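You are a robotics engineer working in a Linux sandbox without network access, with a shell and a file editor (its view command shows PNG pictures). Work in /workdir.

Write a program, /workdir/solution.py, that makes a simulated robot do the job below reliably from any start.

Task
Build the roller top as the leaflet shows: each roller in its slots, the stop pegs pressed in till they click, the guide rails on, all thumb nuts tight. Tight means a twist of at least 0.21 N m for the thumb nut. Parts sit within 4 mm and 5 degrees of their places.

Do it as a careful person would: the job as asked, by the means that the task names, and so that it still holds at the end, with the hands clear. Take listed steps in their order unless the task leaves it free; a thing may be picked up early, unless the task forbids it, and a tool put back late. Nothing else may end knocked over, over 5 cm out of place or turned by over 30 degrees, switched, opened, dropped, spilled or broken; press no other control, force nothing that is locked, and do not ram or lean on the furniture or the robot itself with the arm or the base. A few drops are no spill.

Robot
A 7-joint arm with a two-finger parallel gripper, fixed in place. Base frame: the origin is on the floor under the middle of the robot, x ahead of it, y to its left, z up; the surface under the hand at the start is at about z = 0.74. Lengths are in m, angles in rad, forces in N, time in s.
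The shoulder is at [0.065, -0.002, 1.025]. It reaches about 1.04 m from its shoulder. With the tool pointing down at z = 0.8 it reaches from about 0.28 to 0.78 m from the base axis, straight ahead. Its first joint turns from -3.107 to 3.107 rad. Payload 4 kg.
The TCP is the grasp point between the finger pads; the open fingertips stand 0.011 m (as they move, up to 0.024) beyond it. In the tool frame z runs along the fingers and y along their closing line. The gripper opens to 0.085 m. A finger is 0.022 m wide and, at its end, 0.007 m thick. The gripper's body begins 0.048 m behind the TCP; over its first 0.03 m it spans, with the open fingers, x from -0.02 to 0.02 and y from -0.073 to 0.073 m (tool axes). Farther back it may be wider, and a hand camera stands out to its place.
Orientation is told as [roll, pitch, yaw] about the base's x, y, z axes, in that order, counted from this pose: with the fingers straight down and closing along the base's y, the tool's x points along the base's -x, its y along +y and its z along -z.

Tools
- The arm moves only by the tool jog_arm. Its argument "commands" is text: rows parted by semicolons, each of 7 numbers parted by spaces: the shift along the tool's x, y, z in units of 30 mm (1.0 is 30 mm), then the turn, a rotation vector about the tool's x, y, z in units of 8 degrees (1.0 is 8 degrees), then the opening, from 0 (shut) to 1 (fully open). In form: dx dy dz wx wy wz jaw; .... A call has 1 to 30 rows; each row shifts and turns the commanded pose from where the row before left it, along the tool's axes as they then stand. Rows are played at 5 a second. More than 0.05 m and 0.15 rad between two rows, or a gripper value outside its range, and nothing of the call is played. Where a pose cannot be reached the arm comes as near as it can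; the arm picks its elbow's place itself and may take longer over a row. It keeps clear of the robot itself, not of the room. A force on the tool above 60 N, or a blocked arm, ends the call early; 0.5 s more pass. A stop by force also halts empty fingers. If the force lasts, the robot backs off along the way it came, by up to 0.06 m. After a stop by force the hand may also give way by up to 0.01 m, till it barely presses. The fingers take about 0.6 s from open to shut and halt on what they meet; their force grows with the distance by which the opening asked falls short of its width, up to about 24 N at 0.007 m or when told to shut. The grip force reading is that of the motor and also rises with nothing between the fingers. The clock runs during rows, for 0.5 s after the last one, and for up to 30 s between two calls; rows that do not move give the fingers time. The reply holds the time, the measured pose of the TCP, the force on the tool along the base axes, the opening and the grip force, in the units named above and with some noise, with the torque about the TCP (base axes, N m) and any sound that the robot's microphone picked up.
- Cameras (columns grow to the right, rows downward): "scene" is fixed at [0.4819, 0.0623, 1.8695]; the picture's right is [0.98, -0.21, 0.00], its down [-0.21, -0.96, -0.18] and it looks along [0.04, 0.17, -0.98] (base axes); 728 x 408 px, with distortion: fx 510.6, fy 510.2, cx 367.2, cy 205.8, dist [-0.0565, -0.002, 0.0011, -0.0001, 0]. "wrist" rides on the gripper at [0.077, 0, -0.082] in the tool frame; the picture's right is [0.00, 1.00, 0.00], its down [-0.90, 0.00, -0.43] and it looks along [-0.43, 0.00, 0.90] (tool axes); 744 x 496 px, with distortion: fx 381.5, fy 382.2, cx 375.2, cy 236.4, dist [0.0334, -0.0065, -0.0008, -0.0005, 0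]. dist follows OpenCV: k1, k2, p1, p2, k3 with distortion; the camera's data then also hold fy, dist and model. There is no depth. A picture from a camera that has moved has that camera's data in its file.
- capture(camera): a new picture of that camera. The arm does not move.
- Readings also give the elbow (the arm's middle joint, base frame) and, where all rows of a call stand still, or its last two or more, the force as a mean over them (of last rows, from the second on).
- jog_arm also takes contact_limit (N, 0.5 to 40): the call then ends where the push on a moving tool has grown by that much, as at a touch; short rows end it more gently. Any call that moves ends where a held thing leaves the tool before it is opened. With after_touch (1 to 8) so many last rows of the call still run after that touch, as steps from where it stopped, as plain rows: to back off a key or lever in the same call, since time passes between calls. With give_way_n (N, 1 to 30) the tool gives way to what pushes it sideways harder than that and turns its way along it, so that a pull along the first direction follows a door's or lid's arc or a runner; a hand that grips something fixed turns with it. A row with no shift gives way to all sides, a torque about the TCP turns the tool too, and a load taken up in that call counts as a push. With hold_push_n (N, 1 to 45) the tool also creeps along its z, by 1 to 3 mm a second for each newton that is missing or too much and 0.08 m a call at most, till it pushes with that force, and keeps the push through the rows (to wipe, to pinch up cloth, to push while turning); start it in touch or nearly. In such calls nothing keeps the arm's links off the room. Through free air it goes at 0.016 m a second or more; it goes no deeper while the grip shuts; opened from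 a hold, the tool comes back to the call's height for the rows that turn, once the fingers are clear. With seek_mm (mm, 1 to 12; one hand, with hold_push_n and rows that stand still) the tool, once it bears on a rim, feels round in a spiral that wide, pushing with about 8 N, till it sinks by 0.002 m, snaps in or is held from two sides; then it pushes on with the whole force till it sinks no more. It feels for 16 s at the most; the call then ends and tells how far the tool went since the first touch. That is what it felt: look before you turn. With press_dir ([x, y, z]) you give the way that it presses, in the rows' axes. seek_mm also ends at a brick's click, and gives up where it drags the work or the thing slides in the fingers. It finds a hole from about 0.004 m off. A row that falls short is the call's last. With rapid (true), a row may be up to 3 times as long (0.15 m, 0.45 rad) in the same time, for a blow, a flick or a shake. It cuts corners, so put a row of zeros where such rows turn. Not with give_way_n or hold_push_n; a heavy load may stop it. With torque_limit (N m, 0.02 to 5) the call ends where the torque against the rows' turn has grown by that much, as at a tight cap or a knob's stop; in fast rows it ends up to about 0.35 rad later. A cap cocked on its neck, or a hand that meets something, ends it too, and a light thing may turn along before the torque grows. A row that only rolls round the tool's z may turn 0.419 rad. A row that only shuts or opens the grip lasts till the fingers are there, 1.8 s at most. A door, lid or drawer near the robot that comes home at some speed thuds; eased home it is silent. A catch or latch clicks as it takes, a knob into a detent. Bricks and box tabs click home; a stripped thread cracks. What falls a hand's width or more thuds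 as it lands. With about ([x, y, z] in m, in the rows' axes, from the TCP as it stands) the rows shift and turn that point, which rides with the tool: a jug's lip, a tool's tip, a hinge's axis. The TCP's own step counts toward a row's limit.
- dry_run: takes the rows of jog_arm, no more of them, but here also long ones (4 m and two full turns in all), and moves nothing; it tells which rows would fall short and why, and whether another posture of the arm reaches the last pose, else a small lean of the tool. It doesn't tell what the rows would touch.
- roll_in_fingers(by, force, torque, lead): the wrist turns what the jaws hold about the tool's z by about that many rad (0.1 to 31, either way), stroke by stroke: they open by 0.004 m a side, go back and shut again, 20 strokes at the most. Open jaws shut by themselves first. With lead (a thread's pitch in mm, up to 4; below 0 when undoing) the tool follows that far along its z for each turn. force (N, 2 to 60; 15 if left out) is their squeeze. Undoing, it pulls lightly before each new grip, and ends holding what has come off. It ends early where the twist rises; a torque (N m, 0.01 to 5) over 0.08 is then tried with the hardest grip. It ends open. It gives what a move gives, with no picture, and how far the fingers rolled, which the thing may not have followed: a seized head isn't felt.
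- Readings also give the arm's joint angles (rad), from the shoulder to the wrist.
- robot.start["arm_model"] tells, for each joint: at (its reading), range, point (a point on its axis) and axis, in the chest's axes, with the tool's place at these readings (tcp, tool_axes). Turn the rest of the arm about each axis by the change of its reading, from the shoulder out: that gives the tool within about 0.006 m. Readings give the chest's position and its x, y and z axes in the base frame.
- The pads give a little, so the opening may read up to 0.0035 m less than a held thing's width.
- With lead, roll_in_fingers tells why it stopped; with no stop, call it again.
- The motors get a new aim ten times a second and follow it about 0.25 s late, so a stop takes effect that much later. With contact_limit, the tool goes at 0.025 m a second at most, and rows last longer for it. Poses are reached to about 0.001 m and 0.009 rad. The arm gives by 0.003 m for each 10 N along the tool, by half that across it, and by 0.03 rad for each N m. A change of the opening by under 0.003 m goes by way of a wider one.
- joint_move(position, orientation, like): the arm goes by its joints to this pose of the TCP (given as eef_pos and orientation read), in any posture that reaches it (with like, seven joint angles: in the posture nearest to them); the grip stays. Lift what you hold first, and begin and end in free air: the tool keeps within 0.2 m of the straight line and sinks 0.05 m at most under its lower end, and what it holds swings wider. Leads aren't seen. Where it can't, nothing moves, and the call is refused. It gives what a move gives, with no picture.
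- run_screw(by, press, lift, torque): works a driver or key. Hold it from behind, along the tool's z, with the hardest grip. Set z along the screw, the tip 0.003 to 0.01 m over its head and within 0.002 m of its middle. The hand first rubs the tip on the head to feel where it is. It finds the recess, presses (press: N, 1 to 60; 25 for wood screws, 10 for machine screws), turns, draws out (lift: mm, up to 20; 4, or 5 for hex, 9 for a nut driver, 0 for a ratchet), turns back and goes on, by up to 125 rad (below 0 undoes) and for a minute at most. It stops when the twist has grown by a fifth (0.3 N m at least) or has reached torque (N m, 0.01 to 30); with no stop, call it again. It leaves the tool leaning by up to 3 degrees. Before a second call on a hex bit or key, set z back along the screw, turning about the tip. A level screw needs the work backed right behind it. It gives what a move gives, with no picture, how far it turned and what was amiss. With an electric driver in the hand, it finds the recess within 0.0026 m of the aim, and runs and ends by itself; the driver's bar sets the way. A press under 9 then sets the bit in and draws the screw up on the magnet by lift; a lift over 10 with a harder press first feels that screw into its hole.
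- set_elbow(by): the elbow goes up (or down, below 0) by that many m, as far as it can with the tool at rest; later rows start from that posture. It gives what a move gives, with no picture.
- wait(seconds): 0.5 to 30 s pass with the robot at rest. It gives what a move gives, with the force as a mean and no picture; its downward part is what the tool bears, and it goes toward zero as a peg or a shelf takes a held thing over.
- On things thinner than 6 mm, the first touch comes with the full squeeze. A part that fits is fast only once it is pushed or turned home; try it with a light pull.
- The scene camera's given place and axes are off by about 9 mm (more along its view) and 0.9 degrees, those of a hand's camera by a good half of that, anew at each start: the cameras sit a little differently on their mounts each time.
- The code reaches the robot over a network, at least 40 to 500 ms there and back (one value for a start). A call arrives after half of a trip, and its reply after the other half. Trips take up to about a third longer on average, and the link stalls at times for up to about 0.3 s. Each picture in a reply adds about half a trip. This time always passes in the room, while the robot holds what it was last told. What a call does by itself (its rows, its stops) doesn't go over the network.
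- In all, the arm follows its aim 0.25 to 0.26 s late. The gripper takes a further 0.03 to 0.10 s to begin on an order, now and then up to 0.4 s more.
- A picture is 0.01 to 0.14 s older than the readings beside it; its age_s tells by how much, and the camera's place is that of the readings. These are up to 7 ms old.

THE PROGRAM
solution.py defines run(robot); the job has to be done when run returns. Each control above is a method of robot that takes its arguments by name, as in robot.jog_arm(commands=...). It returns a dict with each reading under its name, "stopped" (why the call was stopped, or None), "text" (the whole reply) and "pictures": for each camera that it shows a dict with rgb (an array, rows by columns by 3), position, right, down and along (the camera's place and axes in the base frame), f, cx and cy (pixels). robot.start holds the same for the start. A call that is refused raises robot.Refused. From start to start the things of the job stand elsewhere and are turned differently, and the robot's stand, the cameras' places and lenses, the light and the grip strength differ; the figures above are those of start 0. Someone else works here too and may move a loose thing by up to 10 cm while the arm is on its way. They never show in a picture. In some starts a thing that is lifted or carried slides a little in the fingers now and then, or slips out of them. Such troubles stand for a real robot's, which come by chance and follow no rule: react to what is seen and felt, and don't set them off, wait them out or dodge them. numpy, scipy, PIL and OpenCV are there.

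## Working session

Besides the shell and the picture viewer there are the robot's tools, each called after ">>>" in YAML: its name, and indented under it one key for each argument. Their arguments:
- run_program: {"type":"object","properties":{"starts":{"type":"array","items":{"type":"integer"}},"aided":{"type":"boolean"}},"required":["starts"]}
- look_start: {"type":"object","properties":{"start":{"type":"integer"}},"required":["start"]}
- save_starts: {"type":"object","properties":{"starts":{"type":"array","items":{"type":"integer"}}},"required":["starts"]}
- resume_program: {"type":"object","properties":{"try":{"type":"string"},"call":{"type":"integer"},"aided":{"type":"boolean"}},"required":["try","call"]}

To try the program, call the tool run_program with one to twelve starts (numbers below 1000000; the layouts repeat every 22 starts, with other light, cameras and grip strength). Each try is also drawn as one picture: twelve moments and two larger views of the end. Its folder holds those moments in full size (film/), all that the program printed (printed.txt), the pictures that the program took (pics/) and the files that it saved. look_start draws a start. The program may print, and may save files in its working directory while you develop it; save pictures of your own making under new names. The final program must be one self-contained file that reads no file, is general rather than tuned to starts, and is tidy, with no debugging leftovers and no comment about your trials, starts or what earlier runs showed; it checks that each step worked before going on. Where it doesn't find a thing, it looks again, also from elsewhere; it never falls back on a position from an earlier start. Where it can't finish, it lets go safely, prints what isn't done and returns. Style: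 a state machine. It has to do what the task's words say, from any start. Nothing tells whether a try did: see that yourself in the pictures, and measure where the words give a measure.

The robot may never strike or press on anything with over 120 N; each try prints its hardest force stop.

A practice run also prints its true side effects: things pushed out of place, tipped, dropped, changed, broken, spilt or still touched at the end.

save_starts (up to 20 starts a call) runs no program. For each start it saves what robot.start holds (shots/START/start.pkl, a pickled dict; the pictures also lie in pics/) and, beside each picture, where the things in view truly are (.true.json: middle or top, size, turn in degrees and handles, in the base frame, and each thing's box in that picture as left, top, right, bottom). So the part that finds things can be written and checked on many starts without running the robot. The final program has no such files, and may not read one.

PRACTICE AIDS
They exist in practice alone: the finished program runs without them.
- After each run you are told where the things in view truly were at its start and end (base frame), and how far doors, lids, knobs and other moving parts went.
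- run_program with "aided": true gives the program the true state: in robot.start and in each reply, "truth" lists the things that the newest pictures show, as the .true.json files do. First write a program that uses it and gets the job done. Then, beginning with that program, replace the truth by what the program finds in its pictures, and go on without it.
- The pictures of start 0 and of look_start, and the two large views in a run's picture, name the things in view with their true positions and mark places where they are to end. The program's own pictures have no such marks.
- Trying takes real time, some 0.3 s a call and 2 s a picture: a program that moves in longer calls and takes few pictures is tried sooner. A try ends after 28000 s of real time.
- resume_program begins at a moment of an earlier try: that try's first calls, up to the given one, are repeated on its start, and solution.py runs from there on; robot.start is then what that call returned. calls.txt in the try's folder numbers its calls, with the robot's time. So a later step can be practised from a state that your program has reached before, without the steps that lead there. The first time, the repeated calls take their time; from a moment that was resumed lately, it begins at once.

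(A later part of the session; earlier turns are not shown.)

```bash
cd /workdir && wc -l dev/p*.py && cat dev/p1_head.py
```

```text
  642 dev/p1_head.py
  208 dev/p2_find.py
  226 dev/p3_arm.py
  201 dev/p4_plan.py
  563 dev/p5_job.py
 1840 total
"""Builds the roller top: brake rollers, plain rollers, stop pegs, guide rails, thumb nuts.

The scene camera tells roughly where the work lies. Everything else is measured with the wrist
camera, by fitting edge models of the parts to its pictures, and checked by touch.
Lengths are in m, angles in rad, forces in N. Poses are 4 x 4 matrices in the base frame.
"""
import copy
import enum
import functools
import itertools
from dataclasses import dataclass

import cv2
import numpy as np
from scipy.spatial.transform import Rotation

# The frame, from its middle on the table: x toward the peg holes, z up.
FRAME_HALF = 0.175
WALL_IN, WALL_OUT, WALL_TOP = 0.0645, 0.0805, 0.034
SLOT_X = -0.150 + 0.044 * np.arange(7)
SLOT_HALF, SLOT_MOUTH, SLOT_FLOOR = 0.0046, 0.0068, 0.020
PLATE_TOP = 0.007
BAR_X, BAR_TOP = 0.1408, 0.026
HOLE_X, HOLE_Y, HOLE_R, PEG_SEAT_Z = 0.158, 0.028, 0.0053, 0.037
STUD_X, STUD_Y, STUD_R, STUD_TOP = 0.128, 0.0725, 0.0029, 0.0608

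# The parts, each from its middle. Rollers and rails lie along x, pegs and nuts stand along z.
ROLLER_R, ROLLER_BODY, ROLLER_CAP, ROLLER_PIN_R = 0.014, 0.059, 0.062, 0.004
PEG_R, PEG_HALF, PEG_BODY, PEG_PIN_R = 0.00975, 0.025, (-0.0102, 0.0238), 0.0045
RAIL_R, RAIL_HALF, RAIL_HOLE_R = 0.008, 0.170, 0.0036
NUT_R, NUT_HALF, NUT_BODY, NUT_CAP_R, NUT_CAP_Z = 0.0139, 0.0085, (-0.004, 0.0073), 0.0127, 0.0088
NUT_HUB_R, NUT_HUB_Z, NUT_HOLE_R = 0.0095, -0.0083, 0.003

TABLE_Z = 0.74
CARRY_Z = TABLE_Z + 0.078       # nothing that is carried hangs lower
RACK_Z = 0.020
BRAKE_SLOTS = (3, 6)

# The hand and the arm.
TIP = 0.0237
PAD_HALF = 0.011
FULL_OPENING = 0.085
SHOULDER = np.array([0.06, 0.0, 1.025])
UPPER_ARM, FOREARM, WRIST_BACK = 0.4208, 0.3145, 0.3095
NEAREST, REACH, MOST_TWIST = 0.26, 0.726, 2.6
STEEP, MOST_TILT = 0.8, 1.2
CAMERA_LEAN = 0.445

X, Y, Z = np.eye(3)
FLIP = np.diag([1.0, -1.0, -1.0])


# ---------------------------------------------------------------------------------- geometry

def wrap(angle):
    return (angle + np.pi) % (2 * np.pi) - np.pi


def unit(v):
    return v / (np.linalg.norm(v, axis=-1, keepdims=True) + 1e-12)


def ramp(value, low, high):
    return np.clip((value - low) / (high - low), 0, 1)


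def turn(vector):
    return Rotation.from_rotvec(vector).as_matrix()


def turn_of(matrix):
    return Rotation.from_matrix(matrix).as_rotvec()


def pose(position=(0, 0, 0), axes=np.eye(3)):
    result = np.eye(4)
    result[:3, :3], result[:3, 3] = axes, position
    return result


def inverse(p):
    return pose(-p[:3, :3].T @ p[:3, 3], p[:3, :3].T)


def carry(p, points):
    return np.asarray(points) @ p[:3, :3].T + p[:3, 3]


def shifted(p, by):
    return pose(p[:3, 3] + by, p[:3, :3])


def turned(p, vector, about):
    r = turn(vector)
    return pose(about + r @ (p[:3, 3] - about), r @ p[:3, :3])


def yaw_of(p):
    return np.arctan2(p[1, 0], p[0, 0])


def tool_axes(heading, pitch=0.0, roll=0.0):
    """Fingers down with the camera toward heading; pitch swings the fingers that way too."""
    return turn(Z * heading) @ turn(X * (np.pi + roll)) @ turn(Y * pitch)


def apart(a, b):
    return np.linalg.norm(a[:2, 3] - b[:2, 3])


@dataclass
class Solid:
    """A box with rounded edges that may hide a thing or stand in the hand's way."""
    place: np.ndarray
    half: tuple
    radius: float = 0.0

    def distance(self, points):
        q = np.abs(carry(inverse(self.place), points)) - self.half + self.radius
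        return np.linalg.norm(np.maximum(q, 0), axis=-1) + np.minimum(q.max(-1), 0) - self.radius

    def hides(self, points, eye):
        back = inverse(self.place)
        p = carry(back, points)
        ray = carry(back, eye) - p + 1e-9
        half = np.array(self.half) - 0.0004
        a, b = (-half - p) / ray, (half - p) / ray
        enter, leave = np.minimum(a, b).max(1), np.maximum(a, b).min(1)
        return (leave > enter) & (leave > 0) & (enter < 1)


def block(place, low, high):
    low, high = np.array(low), np.array(high)
    return Solid(place @ pose((low + high) / 2), np.abs(high - low) / 2)


def hand_boxes(opening):
    """Corners of the boxes that make up the two fingers, in the tool frame."""
    half, back = opening / 2, 0.013 * (opening / FULL_OPENING) ** 3
    boxes = [((-PAD_HALF, half, -0.014), (PAD_HALF, half + 0.0075, TIP)),
             ((-0.008, half, -0.020), (0.008, half + 0.0135, 0.015)),
             ((-0.019, min(half, 0.012), -0.050), (0.019, half + 0.0135, -0.019)),
             ((-0.0135, half, -0.050), (0.0135, half + 0.033, -0.020))]
    return [(np.array(low) * (1, side, 1) - Z * back, np.array(high) * (1, side, 1) - Z * back)
            for low, high in boxes for side in (-1, 1)]


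def body_boxes(opening):
    """Those of the gripper's body, the camera and the wrist."""
    span = min(opening / 2 + 0.045, 0.073)
    return [((-0.020, -span, -0.078), (0.020, span, -0.048)), ((-0.040, -0.064, -0.150), (0.040, 0.064, -0.078)),
            ((0.040, -0.045, -0.125), (0.102, 0.045, -0.070)), ((-0.062, -0.030, -0.130), (-0.040, 0.030, -0.088)),
            ((-0.048, -0.048, -0.330), (0.082, 0.048, -0.150))]


def skin(low, high, spacing):
    """Points on the faces of a box."""
    ticks = [np.linspace(a, b, int(abs(b - a) / spacing) + 2) for a, b in zip(low, high)]
    points = np.array(list(itertools.product(*ticks)))
    return points[(np.isclose(points, low) | np.isclose(points, high)).any(1)]


@functools.lru_cache(maxsize=None)
def hand_points(opening):
    return np.vstack([skin(*box, 0.009) for box in hand_boxes(opening)] +
                     [skin(*box, 0.025) for box in body_boxes(opening)])


def corners(low, high):
    return np.array(list(itertools.product(*zip(low, high))))


# ---------------------------------------------------------------------------------- pictures

CLIPPED = 250
TABLE_OVER_PLATE = np.array([2.66, 2.52, 2.17])


def table_tint(picture):
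    """The commonest bright colour of a downward picture, which is that of the table."""
    rgb = picture["rgb"][::4, ::4].reshape(-1, 3) + 1.0
    rgb = rgb[(rgb.mean(1) > min(np.median(rgb.mean(1)), 130)) & (rgb.max(1) < CLIPPED)]
    hue = np.log(rgb[:, [0, 2]] / rgb[:, [1]])
    counts, red, blue = np.histogram2d(*hue.T, bins=100, range=[(-0.75, 0.75)] * 2)
    i, j = np.unravel_index(cv2.GaussianBlur(counts, (0, 0), 1.2).argmax(), counts.shape)
    return np.median(rgb[np.abs(hue - (red[i], blue[j])).max(1) < 0.05], axis=0)


def camera_pose(picture):
    axes = np.array([picture["right"], picture["down"], picture["along"]]).T
    return pose(picture["position"], turn(turn_of(axes)))


class View:
    """A picture with its camera. That of the wrist sits at mount on the tool."""

    def __init__(self, picture, tint, tool=None, mount=None, opening=None, margin=4):
        self.picture, self.tool, self.opening = picture, tool, opening
        self.rgb = cv2.GaussianBlur(picture["rgb"].astype(np.float32), (0, 0), 0.7)
        self.size = np.array(self.rgb.shape[1::-1])
        self.tint = np.float32(tint)
        self.layers = {}
        self.set_mount(mount, margin)

    def set_mount(self, mount, margin=4):
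        """Places the camera, and marks the pixels that the fingers leave open."""
        self.camera = camera_pose(self.picture) if self.tool is None else self.tool @ mount
        self.eye = self.camera[:3, 3]
        fingers = [] if self.tool is None else [block(self.tool, *box) for box in hand_boxes(self.opening)]
        self.open = self.beside(fingers, margin)

    def beside(self, solids, margin):
        """Marks the pixels that show none of the solids."""
        covered = np.zeros(self.rgb.shape[:2], np.uint8)
        for solid in solids:
            half = np.array(solid.half) - 0.25 * solid.radius
            outline = self.project(carry(solid.place, corners(-half, half)))
            cv2.fillConvexPoly(covered, cv2.convexHull(outline.astype(np.int32)), 1)
        return np.float32(cv2.dilate(covered, np.ones((2 * margin + 1,) * 2, np.uint8)) == 0)

    def without(self, solids):
        """The same view with those solids blanked out."""
        view = copy.copy(self)
        view.open = self.open * self.beside(solids, 1)
        return view

    def project(self, points):
        p = self.picture
        q = (points - self.eye) @ self.camera[:3, :3]
        depth = np.maximum(q[..., 2], 1e-3)
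        x, y = np.clip(q[..., 0] / depth, -2, 2), np.clip(q[..., 1] / depth, -2, 2)
        k1, k2, p1, p2 = p["dist"][:4]
        r = x * x + y * y
        gain = 1 + k1 * r + k2 * r * r
        return np.stack([p["f"] * (x * gain + 2 * p1 * x * y + p2 * (r + 2 * x * x)) + p["cx"],
                         p["fy"] * (y * gain + p1 * (r + 2 * y * y) + 2 * p2 * x * y) + p["cy"]], -1)

    @staticmethod
    def read(image, pixels, how=cv2.INTER_LINEAR):
        pixels = np.float32(pixels)
        return cv2.remap(image, pixels[..., 0], pixels[..., 1], how)

    def colour(self, name):
        """How much each pixel looks like the named colour, from 0 to 1."""
        if not self.layers:
            raw = cv2.GaussianBlur(self.rgb, (0, 0), 0.7)
            soft = (raw + 2) / self.tint
            soft = np.where(raw > CLIPPED, soft.max(2, keepdims=True), soft)    # glare passes for table
            r, g, b = soft[..., 0], soft[..., 1], soft[..., 2]
            cool, green = np.log(b / r), np.log(g / r)
            plain = ramp(np.abs(cool), 0.15, 0.08) * ramp(np.abs(green), 0.10, 0.05)
            lit = g[(plain > 0.9) & (g > 0.5)]
            value = soft.mean(2) / (np.median(lit) if lit.size > 0.05 * g.size else 1.0)
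            table = plain * ramp(value, 0.35, 0.5)
            red = ramp(green, -0.55, -0.85) * ramp(cool, -0.2, -0.4)
            yellow = ramp(np.log(b / g), -0.16, -0.32) * ramp(green / np.minimum(cool, -0.01), 0.36, 0.27)
            grey = ramp(cool, 0.06, 0.15) * ramp(cool, 0.9, 0.6)
            dark = ramp(value, 0.62, 0.42) * ramp(cool, -0.2, -0.05) * ramp(cool, 0.9, 0.6)
            self.layers = {
                "table": table, "thing": 1 - table, "red": red, "yellow": yellow,
                "blue": ramp(cool, 0.6, 0.95) * ramp(np.log(b / g), 0.3, 0.5),
                "grey": grey * ramp(value, 0.27, 0.42),
                "paper": np.maximum(grey * ramp(value, 0.25, 0.4), 0.5 * (raw.min(2) > CLIPPED)),
                "dark": np.maximum(dark, grey * ramp(value, 0.85, 0.65)),
                "wood": ramp(cool, -0.15, -0.28) * ramp(green, -0.1, -0.18) * (1 - red) * (1 - yellow)}
        return np.float32(self.layers[name])


def plate_tint(view, frame):
    """The table's colour in this light, judged by the frame's dark floor, which no glare washes out."""
    pixels = view.project(carry(frame, skin((-0.11, -0.04, PLATE_TOP), (0.11, 0.04, PLATE_TOP), 0.005)))[None]
    return TABLE_OVER_PLATE * np.median(view.read(view.rgb, pixels)[view.read(view.open, pixels) > 0.9] + 1, axis=0)


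def share(views, colour, points, solids=()):
    """The mean of a colour over the points, wherever they are in sight."""
    total, count = 0.0, 0
    for view in views:
        visible = in_sight(points, view.eye, solids)
        if len(visible):
            pixels = view.project(visible)[None]
            seen = view.read(view.open, pixels) > 0.9
            total, count = total + view.read(view.colour(colour), pixels)[seen].sum(), count + seen.sum()
    return total / max(count, 1)


def from_above(views, colour, centre, radius, step):
    """A map of a colour on the level plane through centre, from -0.5 to 0.5 (0: unseen), and its points."""
    ticks = np.arange(-radius, radius, step)
    grid = centre + ticks[None, :, None] * X + ticks[:, None, None] * Y
    total = count = np.zeros(grid.shape[:2], np.float32)
    for view in views:
        pixels = view.project(grid)
        seen = view.read(view.open, pixels) > 0.9
        total, count = total + (view.read(view.colour(colour), pixels) - 0.5) * seen, count + seen
    return total / np.maximum(count, 1), grid


# ------------------------------------------------------------------------------- edge models
# An edge sample is a row: its point, the way its edge runs, and the way into its surface.

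def line(a, b, count, inward=Z):
    a, b = np.array(a, float), np.array(b, float)
    points = a + (b - a) * (np.arange(count)[:, None] + 1) / (count + 1)
    return np.hstack([points, np.tile(unit(b - a), (count, 1)), np.tile(inward, (count, 1))])


def ring(centre, radius, count, axis=Z, inward=1.0):
    u = Y if axis[0] else X
    angle = np.arange(count)[:, None] * 2 * np.pi / count
    out = np.cos(angle) * u + np.sin(angle) * np.cross(axis, u)
    return np.hstack([centre + radius * out, np.cross(axis, out), -inward * out])


def flanks(eye, axis, radius, low, high, count, base=np.zeros(3)):
    """The two straight edges that a cylinder shows to the eye."""
    toward = eye - base - ((eye - base) @ axis) * axis
    cosine = min(radius / np.linalg.norm(toward), 0.9)
    edges = []
    for side in (-1, 1):
        out = cosine * unit(toward) + side * np.sqrt(1 - cosine ** 2) * np.cross(axis, unit(toward))
        edges.append(line(base + radius * out + low * axis, base + radius * out + high * axis, count, -out))
    return np.vstack(edges)


def cylinder(eye, axis, radius, low, high, count, capped=False):
    """The outline of a cylinder; if capped, that of its side alone."""
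    edges = [flanks(eye, axis, radius, low, high, count)]
    for end, way in ((low, -axis), (high, axis)):
        rim = ring(end * axis, radius, 40, axis)
        side_seen = (unit(eye - rim[:, :3]) * -rim[:, 6:]).sum(1)
        if (eye - end * axis) @ way > 0 and not capped:
            edges.append(rim[side_seen < 0])
        else:
            rim[:, 6:] = -way
            edges.append(rim[side_seen > (0.25 if capped else 0)])
    return np.vstack(edges)


def roller_edges(eye):
    return cylinder(eye, X, ROLLER_R, -ROLLER_BODY, ROLLER_BODY, 30, capped=True)


def peg_edges(eye):
    return cylinder(eye, Z, PEG_R, *PEG_BODY, 10)


def nut_edges(eye):
    cap = ring(NUT_CAP_Z * Z, NUT_CAP_R, 40)
    near = ((unit(eye - cap[:, :3]) * cap[:, 6:]).sum(1) < 0.1) & (unit(eye)[2] > 0.3)
    return np.vstack([cylinder(eye, Z, NUT_R, *NUT_BODY, 4), cap[near]])


def pin_edges(eye):
    pin = cylinder(eye, Z, PEG_PIN_R, 0.001 - PEG_HALF, PEG_BODY[0], 8, capped=eye[2] > -PEG_HALF)
    body = block(pose(), (-PEG_R, -PEG_R, PEG_BODY[0]), (PEG_R, PEG_R, PEG_BODY[1]))
    return in_sight(pin, eye, [body])


def hub_edges(eye):
    if unit(eye)[2] < -0.5:
        return ring(NUT_HUB_Z * Z, NUT_HOLE_R, 24)
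    hub = cylinder(eye, Z, NUT_HUB_R, NUT_HUB_Z, NUT_BODY[0], 4)
    body = block(pose(), (-NUT_CAP_R, -NUT_CAP_R, NUT_BODY[0]), (NUT_CAP_R, NUT_CAP_R, NUT_HALF))
    return in_sight(hub[hub[:, 2] < NUT_BODY[0] - 0.0005], eye, [body])


def rail_edges(eye):
    half = np.array([RAIL_HALF, RAIL_R, RAIL_R])
    edges = [ring(np.array([x, 0, RAIL_R]), RAIL_HOLE_R, 16, inward=-1.0) for x in (-STUD_X, STUD_X)]
    for (i, j, k), a, b in itertools.product(((0, 1, 2), (1, 0, 2), (2, 0, 1)), (-1, 1), (-1, 1)):
        along, u, v = np.eye(3)[[i, j, k]]
        if (a * eye[j] > half[j]) != (b * eye[k] > half[k]):
            middle = a * half[j] * u + b * half[k] * v
            edges.append(line(middle - half[i] * along, middle + half[i] * along,
                              (70, 6, 2)[i], -unit(a * u + b * v)))
    return np.vstack(edges)


def teeth(gap):
    return zip(np.r_[-FRAME_HALF, SLOT_X + gap], np.r_[SLOT_X - gap, FRAME_HALF])


def frame_solids(place, slotted=False):
    solids = [block(place, (BAR_X, -WALL_IN, 0), (FRAME_HALF, WALL_IN, BAR_TOP)),
              block(place, (-FRAME_HALF, -WALL_IN, 0), (FRAME_HALF, WALL_IN, PLATE_TOP))]
    for s in (-1, 1):
        spans = [(-FRAME_HALF, FRAME_HALF, SLOT_FLOOR if slotted else WALL_TOP)]
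        if slotted:
            spans += [(a, b, WALL_TOP - 0.003) for a, b in teeth(SLOT_HALF)]
            spans += [(a, b, WALL_TOP) for a, b in teeth(SLOT_MOUTH)]
        else:
            solids += [Solid(place @ pose((x, s * STUD_Y, STUD_TOP / 2)), (0.003, 0.003, STUD_TOP / 2))
                       for x in (-STUD_X, STUD_X)]
        solids += [block(place, (a, s * WALL_IN, 0), (b, s * WALL_OUT, top)) for a, b, top in spans]
    return solids


def fixed_frame_edges():
    edges = [line((x, -0.06, z), (x, 0.06, z), 16)
             for x, z in ((BAR_X, BAR_TOP), (FRAME_HALF, BAR_TOP), (-FRAME_HALF, PLATE_TOP))]
    for s in (-1, 1):
        edges.append(ring(np.array([HOLE_X, s * HOLE_Y, BAR_TOP]), HOLE_R, 14))
        edges.append(line((-FRAME_HALF, s * WALL_OUT, PLATE_TOP), (FRAME_HALF, s * WALL_OUT, PLATE_TOP), 16))
        for a, b in teeth(SLOT_MOUTH):
            edges.append(line((a, s * WALL_IN, WALL_TOP), (b, s * WALL_IN, WALL_TOP), 5))
            edges.append(line((a, s * WALL_OUT, WALL_TOP), (b, s * WALL_OUT, WALL_TOP), 3))
            edges += [line((x, s * WALL_IN, WALL_TOP), (x, s * WALL_OUT, WALL_TOP),
                           4 if abs(x) == FRAME_HALF else 2) for x in (a, b)]
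        for x, y in itertools.product(SLOT_X, (s * WALL_IN, s * WALL_OUT)):
            edges.append(line((x - SLOT_HALF, y, SLOT_FLOOR), (x + SLOT_HALF, y, SLOT_FLOOR), 1))
            edges += [line((x + d, y, SLOT_FLOOR + 0.001), (x + d, y, WALL_TOP - 0.005), 2)
                      for d in (-SLOT_HALF, SLOT_HALF)]
    return np.vstack(edges)


FRAME_EDGES = fixed_frame_edges()
FRAME_BODY = frame_solids(pose(), slotted=True)


def in_sight(edges, eye, solids):
    hidden = np.zeros(len(edges), bool)
    for solid in solids:
        hidden |= solid.hides(edges[:, :3], eye)
    return edges[~hidden]


def frame_edges(eye):
    studs = [flanks(eye, Z, STUD_R, WALL_TOP + 0.002, STUD_TOP - 0.001, 5, np.array([x, y, 0]))
             for x in (-STUD_X, STUD_X) for y in (-STUD_Y, STUD_Y)]
    return in_sight(np.vstack([FRAME_EDGES] + studs), eye, FRAME_BODY)


@dataclass(frozen=True)
class Kind:
    name: str
    edges: object
    colour: str
    half: tuple             # of the box around it
    width: float = 0.0      # between the fingers
    rest: float = 0.0       # height of its middle where it waits
    low: float = 0.0        # how far under its middle the fingertips may reach
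    entry: float = 0.0      # how far over its seat it first meets the frame
    home: float = 0.0       # how far over its seat it may come to rest when it is set down

    @property
    def long(self):
        return self.half[0] > 0.05

    def solid(self, place):
        return Solid(place, self.half, 0.0 if self is RAIL else 0.7 * min(self.half))


ROLLER_BOX = (ROLLER_CAP, ROLLER_R, ROLLER_R)
FRAME = Kind("roller frame", frame_edges, "thing", (FRAME_HALF, WALL_OUT, WALL_TOP))
BRAKE = Kind("brake roller", roller_edges, "blue", ROLLER_BOX, 0.028, RACK_Z, 0.012, 0.014, 0.003)
PLAIN = Kind("plain roller", roller_edges, "grey", ROLLER_BOX, 0.028, RACK_Z, 0.012, 0.014, 0.003)
PEG = Kind("stop peg", peg_edges, "red", (PEG_R, PEG_R, PEG_HALF), 0.020, PEG_HALF, 0.001, 0.015, 0.0135)
RAIL = Kind("guide rail", rail_edges, "yellow", (RAIL_HALF, RAIL_R, RAIL_R), 0.016, RAIL_R, 0.003, 0.027, 0.003)
NUT = Kind("thumb nut", nut_edges, "dark", (NUT_R, NUT_R, NUT_HALF), 0.028, NUT_HALF, 0.006, 0.011, 0.009)
ROLLERS = (BRAKE, PLAIN)
BUILD_ORDER = (BRAKE, PLAIN, PEG, RAIL, NUT)
# What tells a part's lower end from its upper one.
FEET = {PEG: Kind("pin", pin_edges, "thing", PEG.half), NUT: Kind("hub", hub_edges, "thing", NUT.half)}


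# ----------------------------------------------------------------------------------- fitting

PROFILE_STEP = 0.5
SCATTER = np.random.default_rng(0).uniform(-1, 1, (4000, 6))


@dataclass
class Fit:
    place: np.ndarray
    support: float = 0.0    # share of the edge samples in sight that found an edge
    found: int = 0          # how many did
    tried: int = 0          # how many were in sight

    @property
    def evidence(self):
        return self.found - 0.5 * self.tried


@dataclass
class Profiles:
    """Edge strength across the model's edges in one view, and how the edges move with the pose."""
    points: np.ndarray
    slope: np.ndarray
    offsets: np.ndarray
    strength: np.ndarray
    trust: float = 1.0

    def rows(self, about, axes):
        return np.hstack([self.slope @ axes, np.cross(self.points - about, self.slope) @ axes])

    def peaks(self):
        """The offset of the likeliest edge for each sample, and whether there is one."""
        s = self.strength
        crest = (s[:, 1:-1] >= s[:, :-2]) & (s[:, 1:-1] > s[:, 2:])
        near = np.exp(-0.5 * (self.offsets[1:-1] / self.offsets[-1]) ** 2)
        k = (crest * s[:, 1:-1] * near).argmax(1) + 1
        before, peak, after = (s[np.arange(len(s)), k + d] for d in (-1, 0, 1))
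        fine = np.clip(0.5 * (before - after) / np.minimum(before - 2 * peak + after, -1e-6), -0.5, 0.5)
        return self.offsets[k] + fine * PROFILE_STEP, crest.any(1) & (peak > 0.03)


def profiles(view, kind, place, solids, span):
    edges = kind.edges(carry(inverse(place), view.eye))
    axes = place[:3, :3]
    edges = np.hstack([carry(place, edges[:, :3]), edges[:, 3:6] @ axes.T, edges[:, 6:] @ axes.T])
    edges = in_sight(edges, view.eye, solids)
    pixels = view.project(edges[:, :3])
    inside = (pixels > 4).all(1) & (pixels < view.size - 5).all(1)
    inside[inside] = view.open[pixels[inside, 1].astype(int), pixels[inside, 0].astype(int)] > 0
    if inside.sum() < 4:
        return None
    points, pixels, edges = edges[inside, :3], pixels[inside], edges[inside]
    motion = np.stack([view.project(points + 1e-4 * e) - pixels for e in (X, Y, Z)], -1) / 1e-4
    along = unit(np.einsum("nij,nj->ni", motion, edges[:, 3:6]))
    across = np.c_[-along[:, 1], along[:, 0]]
    across *= np.where(np.einsum("ni,nij,nj->n", across, motion, edges[:, 6:]) > 0, -1, 1)[:, None]
    count = int(span / PROFILE_STEP) + 5
    offsets = np.arange(-count, count + 1) * PROFILE_STEP
    track = pixels[:, None] + offsets[None, :, None] * across[:, None]
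    rgb = sum(view.read(view.rgb, track + d * along[:, None], cv2.INTER_CUBIC) for d in (-1, 0, 1)) / 3
    step = np.linalg.norm(rgb[:, 5:-3] - rgb[:, 3:-5], axis=2)
    strength = step / (np.linalg.norm(rgb, axis=2).mean(1, keepdims=True) + 60)
    if kind.colour != "thing":
        colour = view.read(view.colour(kind.colour), track)
        weight = ramp(colour[:, :-8] - colour[:, 8:], 0.05, 0.4)
        if kind is PLAIN:       # it may lie against the frame, which is as grey
            weight = np.maximum(weight, 0.5 * colour[:, :-8])
        if kind is NUT:         # its top may shine grey, and the frame's floor is as dark
            weight = np.maximum(weight, 0.7 * np.maximum(colour, view.read(view.colour("grey"), track))[:, :-8])
        if kind is RAIL:        # its holes are yellow inside, but dark
            weight = np.maximum(weight, ramp(rgb[:, :-8, 0] / (rgb[:, 8:, 0] + 5), 1.5, 2.0))
        strength *= weight
    strength *= view.read(view.open, track[:, 4:-4]) > 0.9
    return Profiles(points, np.einsum("ni,nij->nj", across, motion), offsets[4:-4], strength)


def nudged(place, change, axes):
    return shifted(turned(place, axes @ change[3:], place[:3, 3]), axes @ change[:3])


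def robust_step(rows, offsets, prior, pull, scale=2.0):
    """Least squares for rows @ step = offsets that discounts outliers and keeps near pull."""
    step = np.zeros(rows.shape[1])
    for _ in range(6):
        weight = 1 / (1 + ((offsets - rows @ step) / scale) ** 2)
        normal = (rows.T * weight) @ rows + np.diag(prior ** -2.0)
        step = np.linalg.solve(normal, (rows.T * weight) @ offsets + pull / prior ** 2)
        scale = max(0.6, scale * 0.7)
    return step


def all_profiles(view, kind, place, solids, span, built):
    """The profiles of a model and of the parts built into it, which are given as (kind, local pose)."""
    bodies = [k.solid(place @ local) for k, local in built]
    taken = [profiles(view, kind, place, [*solids, *bodies], span)]
    for (k, local), own in zip(built, bodies):
        others = [body for body in bodies if body is not own]
        taken.append(profiles(view, k, place @ local, [*solids, *others, *frame_solids(place)], span))
        if taken[-1] is not None:
            taken[-1].trust = 0.4       # they have some play in their seats
    return [p for p in taken if p is not None]


def vote(views, kind, place, solids, play, axes, built):
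    """The change of pose within play that brings the most edge samples onto edges."""
    changes = np.vstack([np.zeros(6), SCATTER * play])
    score = np.zeros(len(changes))
    for view in views:
        scale = view.picture["f"] / np.linalg.norm(view.eye - place[:3, 3])
        span = np.clip(scale * (max(play[:3]) + 0.5 * max(kind.half) * max(play[3:])), 4, 60)
        for p in all_profiles(view, kind, place, solids, span, built):
            soft = cv2.GaussianBlur(np.float32(np.tanh(p.strength / 0.08)), (0, 1), 1 + span / 8, sigmaY=0.01)
            index = (p.rows(place[:3, 3], axes) @ changes.T - p.offsets[0]) / PROFILE_STEP + 0.5
            score += np.take_along_axis(soft, np.clip(index, 0, soft.shape[1] - 1).astype(int), 1).sum(0)
    return changes[(score * (1 - 0.03 * ((changes / play) ** 2).sum(1))).argmax()]


def fit(views, kind, guess, play, solids=(), axes=None, search=True, built=()):
    """Fits a model. play bounds the shifts along and the turns about the given axes."""
    axes = guess[:3, :3] if axes is None else axes
    play = np.maximum(play, 1e-6)
    place, total = guess, np.zeros(6)
    if search:
        for part in (1.0, 0.35):
            change = vote(views, kind, place, solids, play * part, axes, built)
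            place, total = nudged(place, change, axes), total + change
    for span in (4.0, 3.0, 2.5):
        taken = [p for view in views for p in all_profiles(view, kind, place, solids, span, built)]
        if not taken:
            return Fit(guess)
        rows = np.vstack([p.rows(place[:3, 3], axes) for p in taken])
        offsets, valid = (np.concatenate(part) for part in zip(*(p.peaks() for p in taken)))
        trust = np.concatenate([np.full(len(p.points), p.trust) for p in taken])
        rows, offsets = rows * trust[:, None], offsets * trust
        change = robust_step(rows[valid], offsets[valid], play / 2, -total)
        place, total = nudged(place, change, axes), total + change
    good = valid & (np.abs(offsets - rows @ change) < (1.6 if kind is NUT else 1.1))
    return Fit(place, good.mean(), int(good.sum()), len(good))


def slide_to_holes(views, rail, reach=0.055):
    """The rail's pose, slid along its length till its holes are where they are seen; None if none is seen."""
    shifts = np.arange(-reach, reach, 0.0005)
    score = np.zeros(len(shifts))
    for view, x in itertools.product(views, (-STUD_X, STUD_X)):
        hole, face = [-0.0015 * X, 0 * X, 0.0015 * X], [-0.008 * np.sign(x) * X, -0.0055 * Y, 0.0055 * Y]
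        pixels = view.project(carry(rail, np.array(hole + face)[:, None] + (x + shifts)[:, None] * X + RAIL_R * Z))
        red = view.read(view.rgb, pixels)[..., 0] + 5
        seen = (view.read(view.open, pixels).min(0) > 0.9) & (view.read(view.colour("yellow"), pixels)[3:].min(0) > 0.3)
        score += seen * np.maximum(0.9 - red[:3].mean(0) / red[3:].min(0), 0)
    return rail @ pose(shifts[score.argmax()] * X) if score.max() > 0.15 else None


def calibrate(views, places, mount):
    """The camera's true mount and the frame's pose, from the frame as fitted in each view."""
    place = places[0]
    prior = np.array([0.02, 0.02, 0.0005, 1e-5, 1e-5, 0.05] + [0.006] * 3 + [0.01] * 3)
    total = np.zeros(12)
    total[2] = place[2, 3] - TABLE_Z
    for span in (2.5, 5.0, 4.0, 3.0, 2.5, 2.5):
        rows, offsets = [], []
        for view, own in zip(views, places):
            p = profiles(view, FRAME, own, (), span)
            offset, valid = p.peaks()
            gap = p.points - carry(place @ inverse(own), p.points)
            offsets.append((offset + (p.slope * gap).sum(1))[valid])
            rows.append(np.hstack([p.rows(place[:3, 3], np.eye(3)), -p.rows(view.eye, view.camera[:3, :3])])[valid])
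        rows, offsets = np.vstack(rows), np.concatenate(offsets)
        change = robust_step(rows, offsets, prior, -total, scale=2.0 if places[0] is places[-1] else 20.0)
        total += change
        place = nudged(place, change[:6], np.eye(3))
        mount = mount @ pose(change[6:9], turn(change[9:]))
        places = [place] * len(views)
        for view in views:
            view.set_mount(mount, 8)
    return mount, place
```

```bash
cd /workdir && cat dev/p2_find.py
```

```text
# ----------------------------------------------------------------------------------- finding

MAP_STEP = 0.003
LEAFLET_HALF, LEAFLET_LEAN = (0.21, 0.15), np.radians(30)
CLUTTER_TOP = 0.024
SURE, FARTHEST = 1.35, 0.95
STRAY_HEIGHTS = (0.010, 0.023, 0.036, 0.049, 0.062)


@dataclass(eq=False)
class Part:
    kind: Kind
    place: np.ndarray
    merit: float = 0.0      # how well the pictures bear it out
    quarters: int = 0       # quarter turns from its proper way up
    stray: bool = False

    @property
    def level(self):
        """Its pose, but with z toward the side that lies up."""
        return self.place @ pose(axes=turn(Y * np.pi / 2 * self.quarters * (not self.kind.long)))

    @property
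    def solid(self):
        return self.kind.solid(self.place)


def matches(image, grid, stencil, size, yaws, spacing, least=0.25):
    """Yields the poses at which a stencil, given as (inside, outside) of u and v, suits the map best."""
    ticks = MAP_STEP * np.arange(-int(size / MAP_STEP), int(size / MAP_STEP) + 1)
    x, y = np.meshgrid(ticks, ticks)
    best, best_yaw = np.full(image.shape, -1, np.float32), np.zeros(image.shape)
    for yaw in yaws:
        inside, outside = stencil(x * np.cos(yaw) + y * np.sin(yaw), y * np.cos(yaw) - x * np.sin(yaw))
        kernel = np.float32(inside / inside.sum() - outside / outside.sum())
        score = cv2.filter2D(image, -1, kernel, borderType=cv2.BORDER_CONSTANT)
        best_yaw[score > best] = yaw
        best = np.maximum(best, score)
    while best.max() > least:
        at = np.unravel_index(best.argmax(), best.shape)
        place = pose(grid[at], turn(Z * best_yaw[at]))
        yield best[at], place
        best[(np.abs(carry(inverse(place), grid)[..., :2]) < spacing).all(-1)] = -1


def candidates(views, kind, centre, radius, height, least=0.25):
    """Yields the places, best first, where something has the outline and colour of the kind."""
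    length, width = kind.half[:2]
    rounding = 0.0 if kind.long else width

    def stencil(u, v):
        gap = Solid(pose(), (length, width, 1.0), rounding).distance(np.stack([u, v, 0 * u], -1))
        return gap < -0.001, (gap > 0.003) & (gap < 0.012)

    image, grid = from_above(views, kind.colour, np.r_[centre[:2], height], radius + length, MAP_STEP)
    yaws = np.linspace(0, np.pi, int(np.clip(3.5 * length / width, 36, 72)), endpoint=False) if kind.long else [0.0]
    spacing = (length + 0.012, width + 0.012)
    return matches(image, grid, stencil, np.hypot(length, width) + 0.012, yaws, spacing, least)


def on_table(frame):
    return pose((*frame[:2, 3], TABLE_Z), turn(Z * yaw_of(frame)))


def find_frame(views, centre, radius, solids, built):
    for _, place in itertools.islice(candidates(views, FRAME, centre, radius, TABLE_Z + 0.015), 4):
        fits = [fit(views, FRAME, on_table(place) @ pose(axes=turn(Z * half_turn)), (0.02, 0.02, 0.025, 0, 0, 0.08),
                    solids, built=built) for half_turn in (0, np.pi)]
        best = max(fits, key=lambda f: f.support)
        log('frame?', [(f.support, f.found) for f in fits])  #D
        if best.support > 0.55 and best.found > 80:
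            return on_table(best.place)
    return None


def track_frame(views, frame, solids, built):
    """The frame as measured anew near where it was, or None."""
    fits = [(trust, fit(views, FRAME, frame, reach * np.array([1, 1, 0, 0, 0, 3.5]), solids, search=trust < 1, built=built))
            for reach, trust in ((0.002, 1.0), (0.005, 0.95), (0.016, 0.85))]
    best = max(fits, key=lambda f: f[0] * f[1].support)[1]
    log('frame', [f.support for _, f in fits], best.found, between(frame, best.place) * 1e3)  #D
    return on_table(best.place) if best.support > 0.5 and best.found >= 30 else None


def find_leaflet(views, frame):
    """The leaflet leans back from its lower edge, which parts the table from its paper."""
    def stencil(u, v):
        inside = (np.abs(u) < LEAFLET_HALF[0] - 0.01) & (v > 0) & (v < 0.03)
        return inside, 1.0 * (np.abs(u) < LEAFLET_HALF[0]) * (v < 0) * (v > -0.012) + \
            1.0 * (np.abs(np.abs(u) - LEAFLET_HALF[0] - 0.035) < 0.025) * (v > 0) * (v < 0.03)

    image, grid = from_above(views, "paper", frame[:3, 3], 0.55, MAP_STEP)
    yaws = azimuth_of(frame[:3, 3]) - np.pi / 2 + np.linspace(-1, 1, 50)
    for score, place in itertools.islice(matches(image, grid, stencil, 0.28, yaws, (0.3, 0.03)), 6):
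        along, across, _ = np.abs(carry(inverse(frame), place[:3, 3]))
        if score > 0.3 and along < 0.24 and 0.11 < across < 0.34 and radius_of(place[:3, 3]) > radius_of(frame[:3, 3]):
            leaning = place @ pose(axes=turn(X * -LEAFLET_LEAN))
            return [block(leaning, (-LEAFLET_HALF[0], 0, 0), (LEAFLET_HALF[0], 0.08, 2 * LEAFLET_HALF[1]))]
    return []


def behind(frame):
    """All the room behind the frame that a leaflet could take up."""
    yaw = yaw_of(frame) + np.pi * (frame[:3, 1] @ (frame[:3, 3] - SHOULDER) < 0)
    leaning = pose(frame[:3, 3], turn(Z * yaw)) @ pose(0.12 * Y, turn(X * -LEAFLET_LEAN))
    return [block(leaning, (-0.34, 0, 0), (0.34, 0.2, 2 * LEAFLET_HALF[1]))]


def over_frame(frame, place, margin=0.0):
    return (np.abs(carry(inverse(frame), place[:3, 3])[:2]) < np.array(FRAME.half[:2]) + margin).all()


def find_parts(views, kind, wanted, frame, solids, doubted):
    """The likeliest parts of a kind that wait on the table. Doubted places have to look all the better."""
    play = (0.012, 0.008, 0.006, 0, 0, 0.06) if kind.long else (0.008, 0.008, 0.002, 0, 0, 0)
    found = []
    for score, place in itertools.islice(candidates(views, kind, frame[:3, 3], 0.66, TABLE_Z + kind.rest), 14):
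        if sum(part.merit > SURE for part in found) == wanted:
            break
        sightings = sum(share([view], kind.colour, place[None, :3, 3], solids) > 0 for view in views)
        if not sightings or radius_of(place[:3, 3]) > FARTHEST or over_frame(frame, place, 0.012 * (kind is PLAIN)):
            continue
        result = fit(views, kind, place, play, solids)
        doubts = sum(apart(result.place, other) < 0.015 for other in doubted)
        merit = result.support + score - 0.5 * doubts - 0.3 * (sightings < 2)
        log('cand', kind.name, score, result.support, result.found, result.place[:3, 3])  #D
        if result.found >= 20 and result.support > 0.4 and \
                all(apart(result.place, part.place) > kind.width for part in found):
            found.append(Part(kind, result.place, merit))
    return sorted(found, key=lambda part: -part.merit)[:wanted]


def fit_long(views, kind, lead, solids):
    """A roller or rail near the lead, at whatever slope: (evidence, part). A rail on its side shows no holes."""
    slope = 0.016 / kind.half[0]
    play = np.array((0.015, 0.008, 0.010, 0, 0.6 * slope, 0.07))
    fits = [fit(views, kind, lead @ pose(axes=turn(Y * k * slope)), play, solids) for k in range(-2, 3)]
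    best = fit(views, kind, max(fits, key=lambda f: f.evidence).place, play / 2, solids)
    holed = slide_to_holes(views, best.place, 0.02) if kind is RAIL else best.place
    return best.evidence, Part(kind, best.place if holed is None else holed, quarters=int(holed is None), stray=True)


def fit_short(views, kind, lead, solids):
    """A peg or nut near the lead: (evidence, part). It stands, lies or stands on its head, or else leans."""
    def judged(guess, play):
        result = fit(views, kind, guess, play, solids, np.eye(3))
        foot = fit(views, FEET[kind], result.place, (0.002, 0.002, 0.002, 0, 0, 0), solids)
        return result.evidence + 2 * foot.evidence, result

    def lying(yaw, tilt):
        return turn(Z * yaw) @ turn(Y * -tilt)

    body = np.mean(PEG_BODY if kind is PEG else NUT_BODY)
    ways = [(0, 0), (0, np.pi)] + [(yaw, np.pi / 2) for yaw in np.arange(12) * np.pi / 6]
    ranked = sorted((judged(lead @ pose(axes=lying(yaw, tilt)) @ pose(-body * Z),
                            (0.008, 0.008, 0.008, 0, 0, 0.3 * np.sin(tilt))) for yaw, tilt in ways), key=lambda j: -j[0])
    score, best = ranked[0]
    log('ranked', [(s, f.support, f.place[2, 2]) for s, f in ranked[:4]])  #D
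    for _, start in ranked[:3] if best.support < 0.8 else ():
        for play in (0.45, 0.25):
            more, start = judged(start.place, (0.004, 0.004, 0.004, play, play, play))
        log('leaning', more, start.support, start.place[2, 2])  #D
        if more > max(score, ranked[0][0] + 20):
            score, best = more, start
    axis = best.place[:3, 2]
    tilt = np.arctan2(np.hypot(*axis[:2]), axis[2])
    place = pose(best.place[:3, 3], lying(np.arctan2(-axis[1], -axis[0]), tilt))
    return best.evidence, Part(kind, place, quarters=round(tilt / (np.pi / 2)), stray=True)


def find_stray(views, kind, centre, radius, solids, known):
    """The likeliest part of a kind near centre, however and on whatever it lies, but for the known ones."""
    blanked = [view.without(known) for view in views]
    leads = [lead for height in STRAY_HEIGHTS
             for lead in itertools.islice(candidates(blanked, kind, centre, radius, TABLE_Z + height, 0.12), 3)]
    most, best, tried = 20, None, []
    for score, lead in sorted(leads, key=lambda lead: -lead[0]):
        if len(tried) == 4 or most > 60 or any(np.linalg.norm((lead - other)[:3, 3]) < 0.02 for other in tried):
            continue
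        tried.append(lead)
        evidence, part = (fit_long if kind.long else fit_short)(views, kind, lead, solids)
        middle = part.place[:3, 3]
        log('stray?', kind.name, score, evidence, middle, part.quarters, part.place[2, 2])  #D
        if evidence > most and middle[2] > TABLE_Z + 0.004 and \
                all(solid.distance(middle) > 0.002 for solid in [*known, *solids]):
            most, best = evidence, part
    return best


class Clutter:
    """What shows in a colour on the table, but for the given parts, as something that low fingers keep away from."""

    def __init__(self, views, centre, colour, least, but=()):
        image, grid = from_above(views, colour, np.r_[centre[:2], TABLE_Z + 0.015], 0.7, MAP_STEP)
        for part in but:
            image[part.solid.distance(grid) < 0.012] = -0.5
        taken = cv2.morphologyEx(np.uint8(image > least), cv2.MORPH_OPEN, np.ones((3, 3), np.uint8))
        self.gaps = MAP_STEP * (cv2.distanceTransform(1 - taken, cv2.DIST_L2, 3) -
                                cv2.distanceTransform(taken, cv2.DIST_L2, 3))
        self.corner = grid[0, 0, :2]

    def distance(self, points):
        """Its height is only guessed, so that depth within it counts for little."""
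        i, j = np.moveaxis(np.clip((points[..., :2] - self.corner) / MAP_STEP + 0.5, 0, len(self.gaps) - 1), -1, 0)
        gap = np.maximum(self.gaps[j.astype(int), i.astype(int)], points[..., 2] - TABLE_Z - CLUTTER_TOP)
        return np.maximum(gap, 0.1 * gap - 0.003)
```

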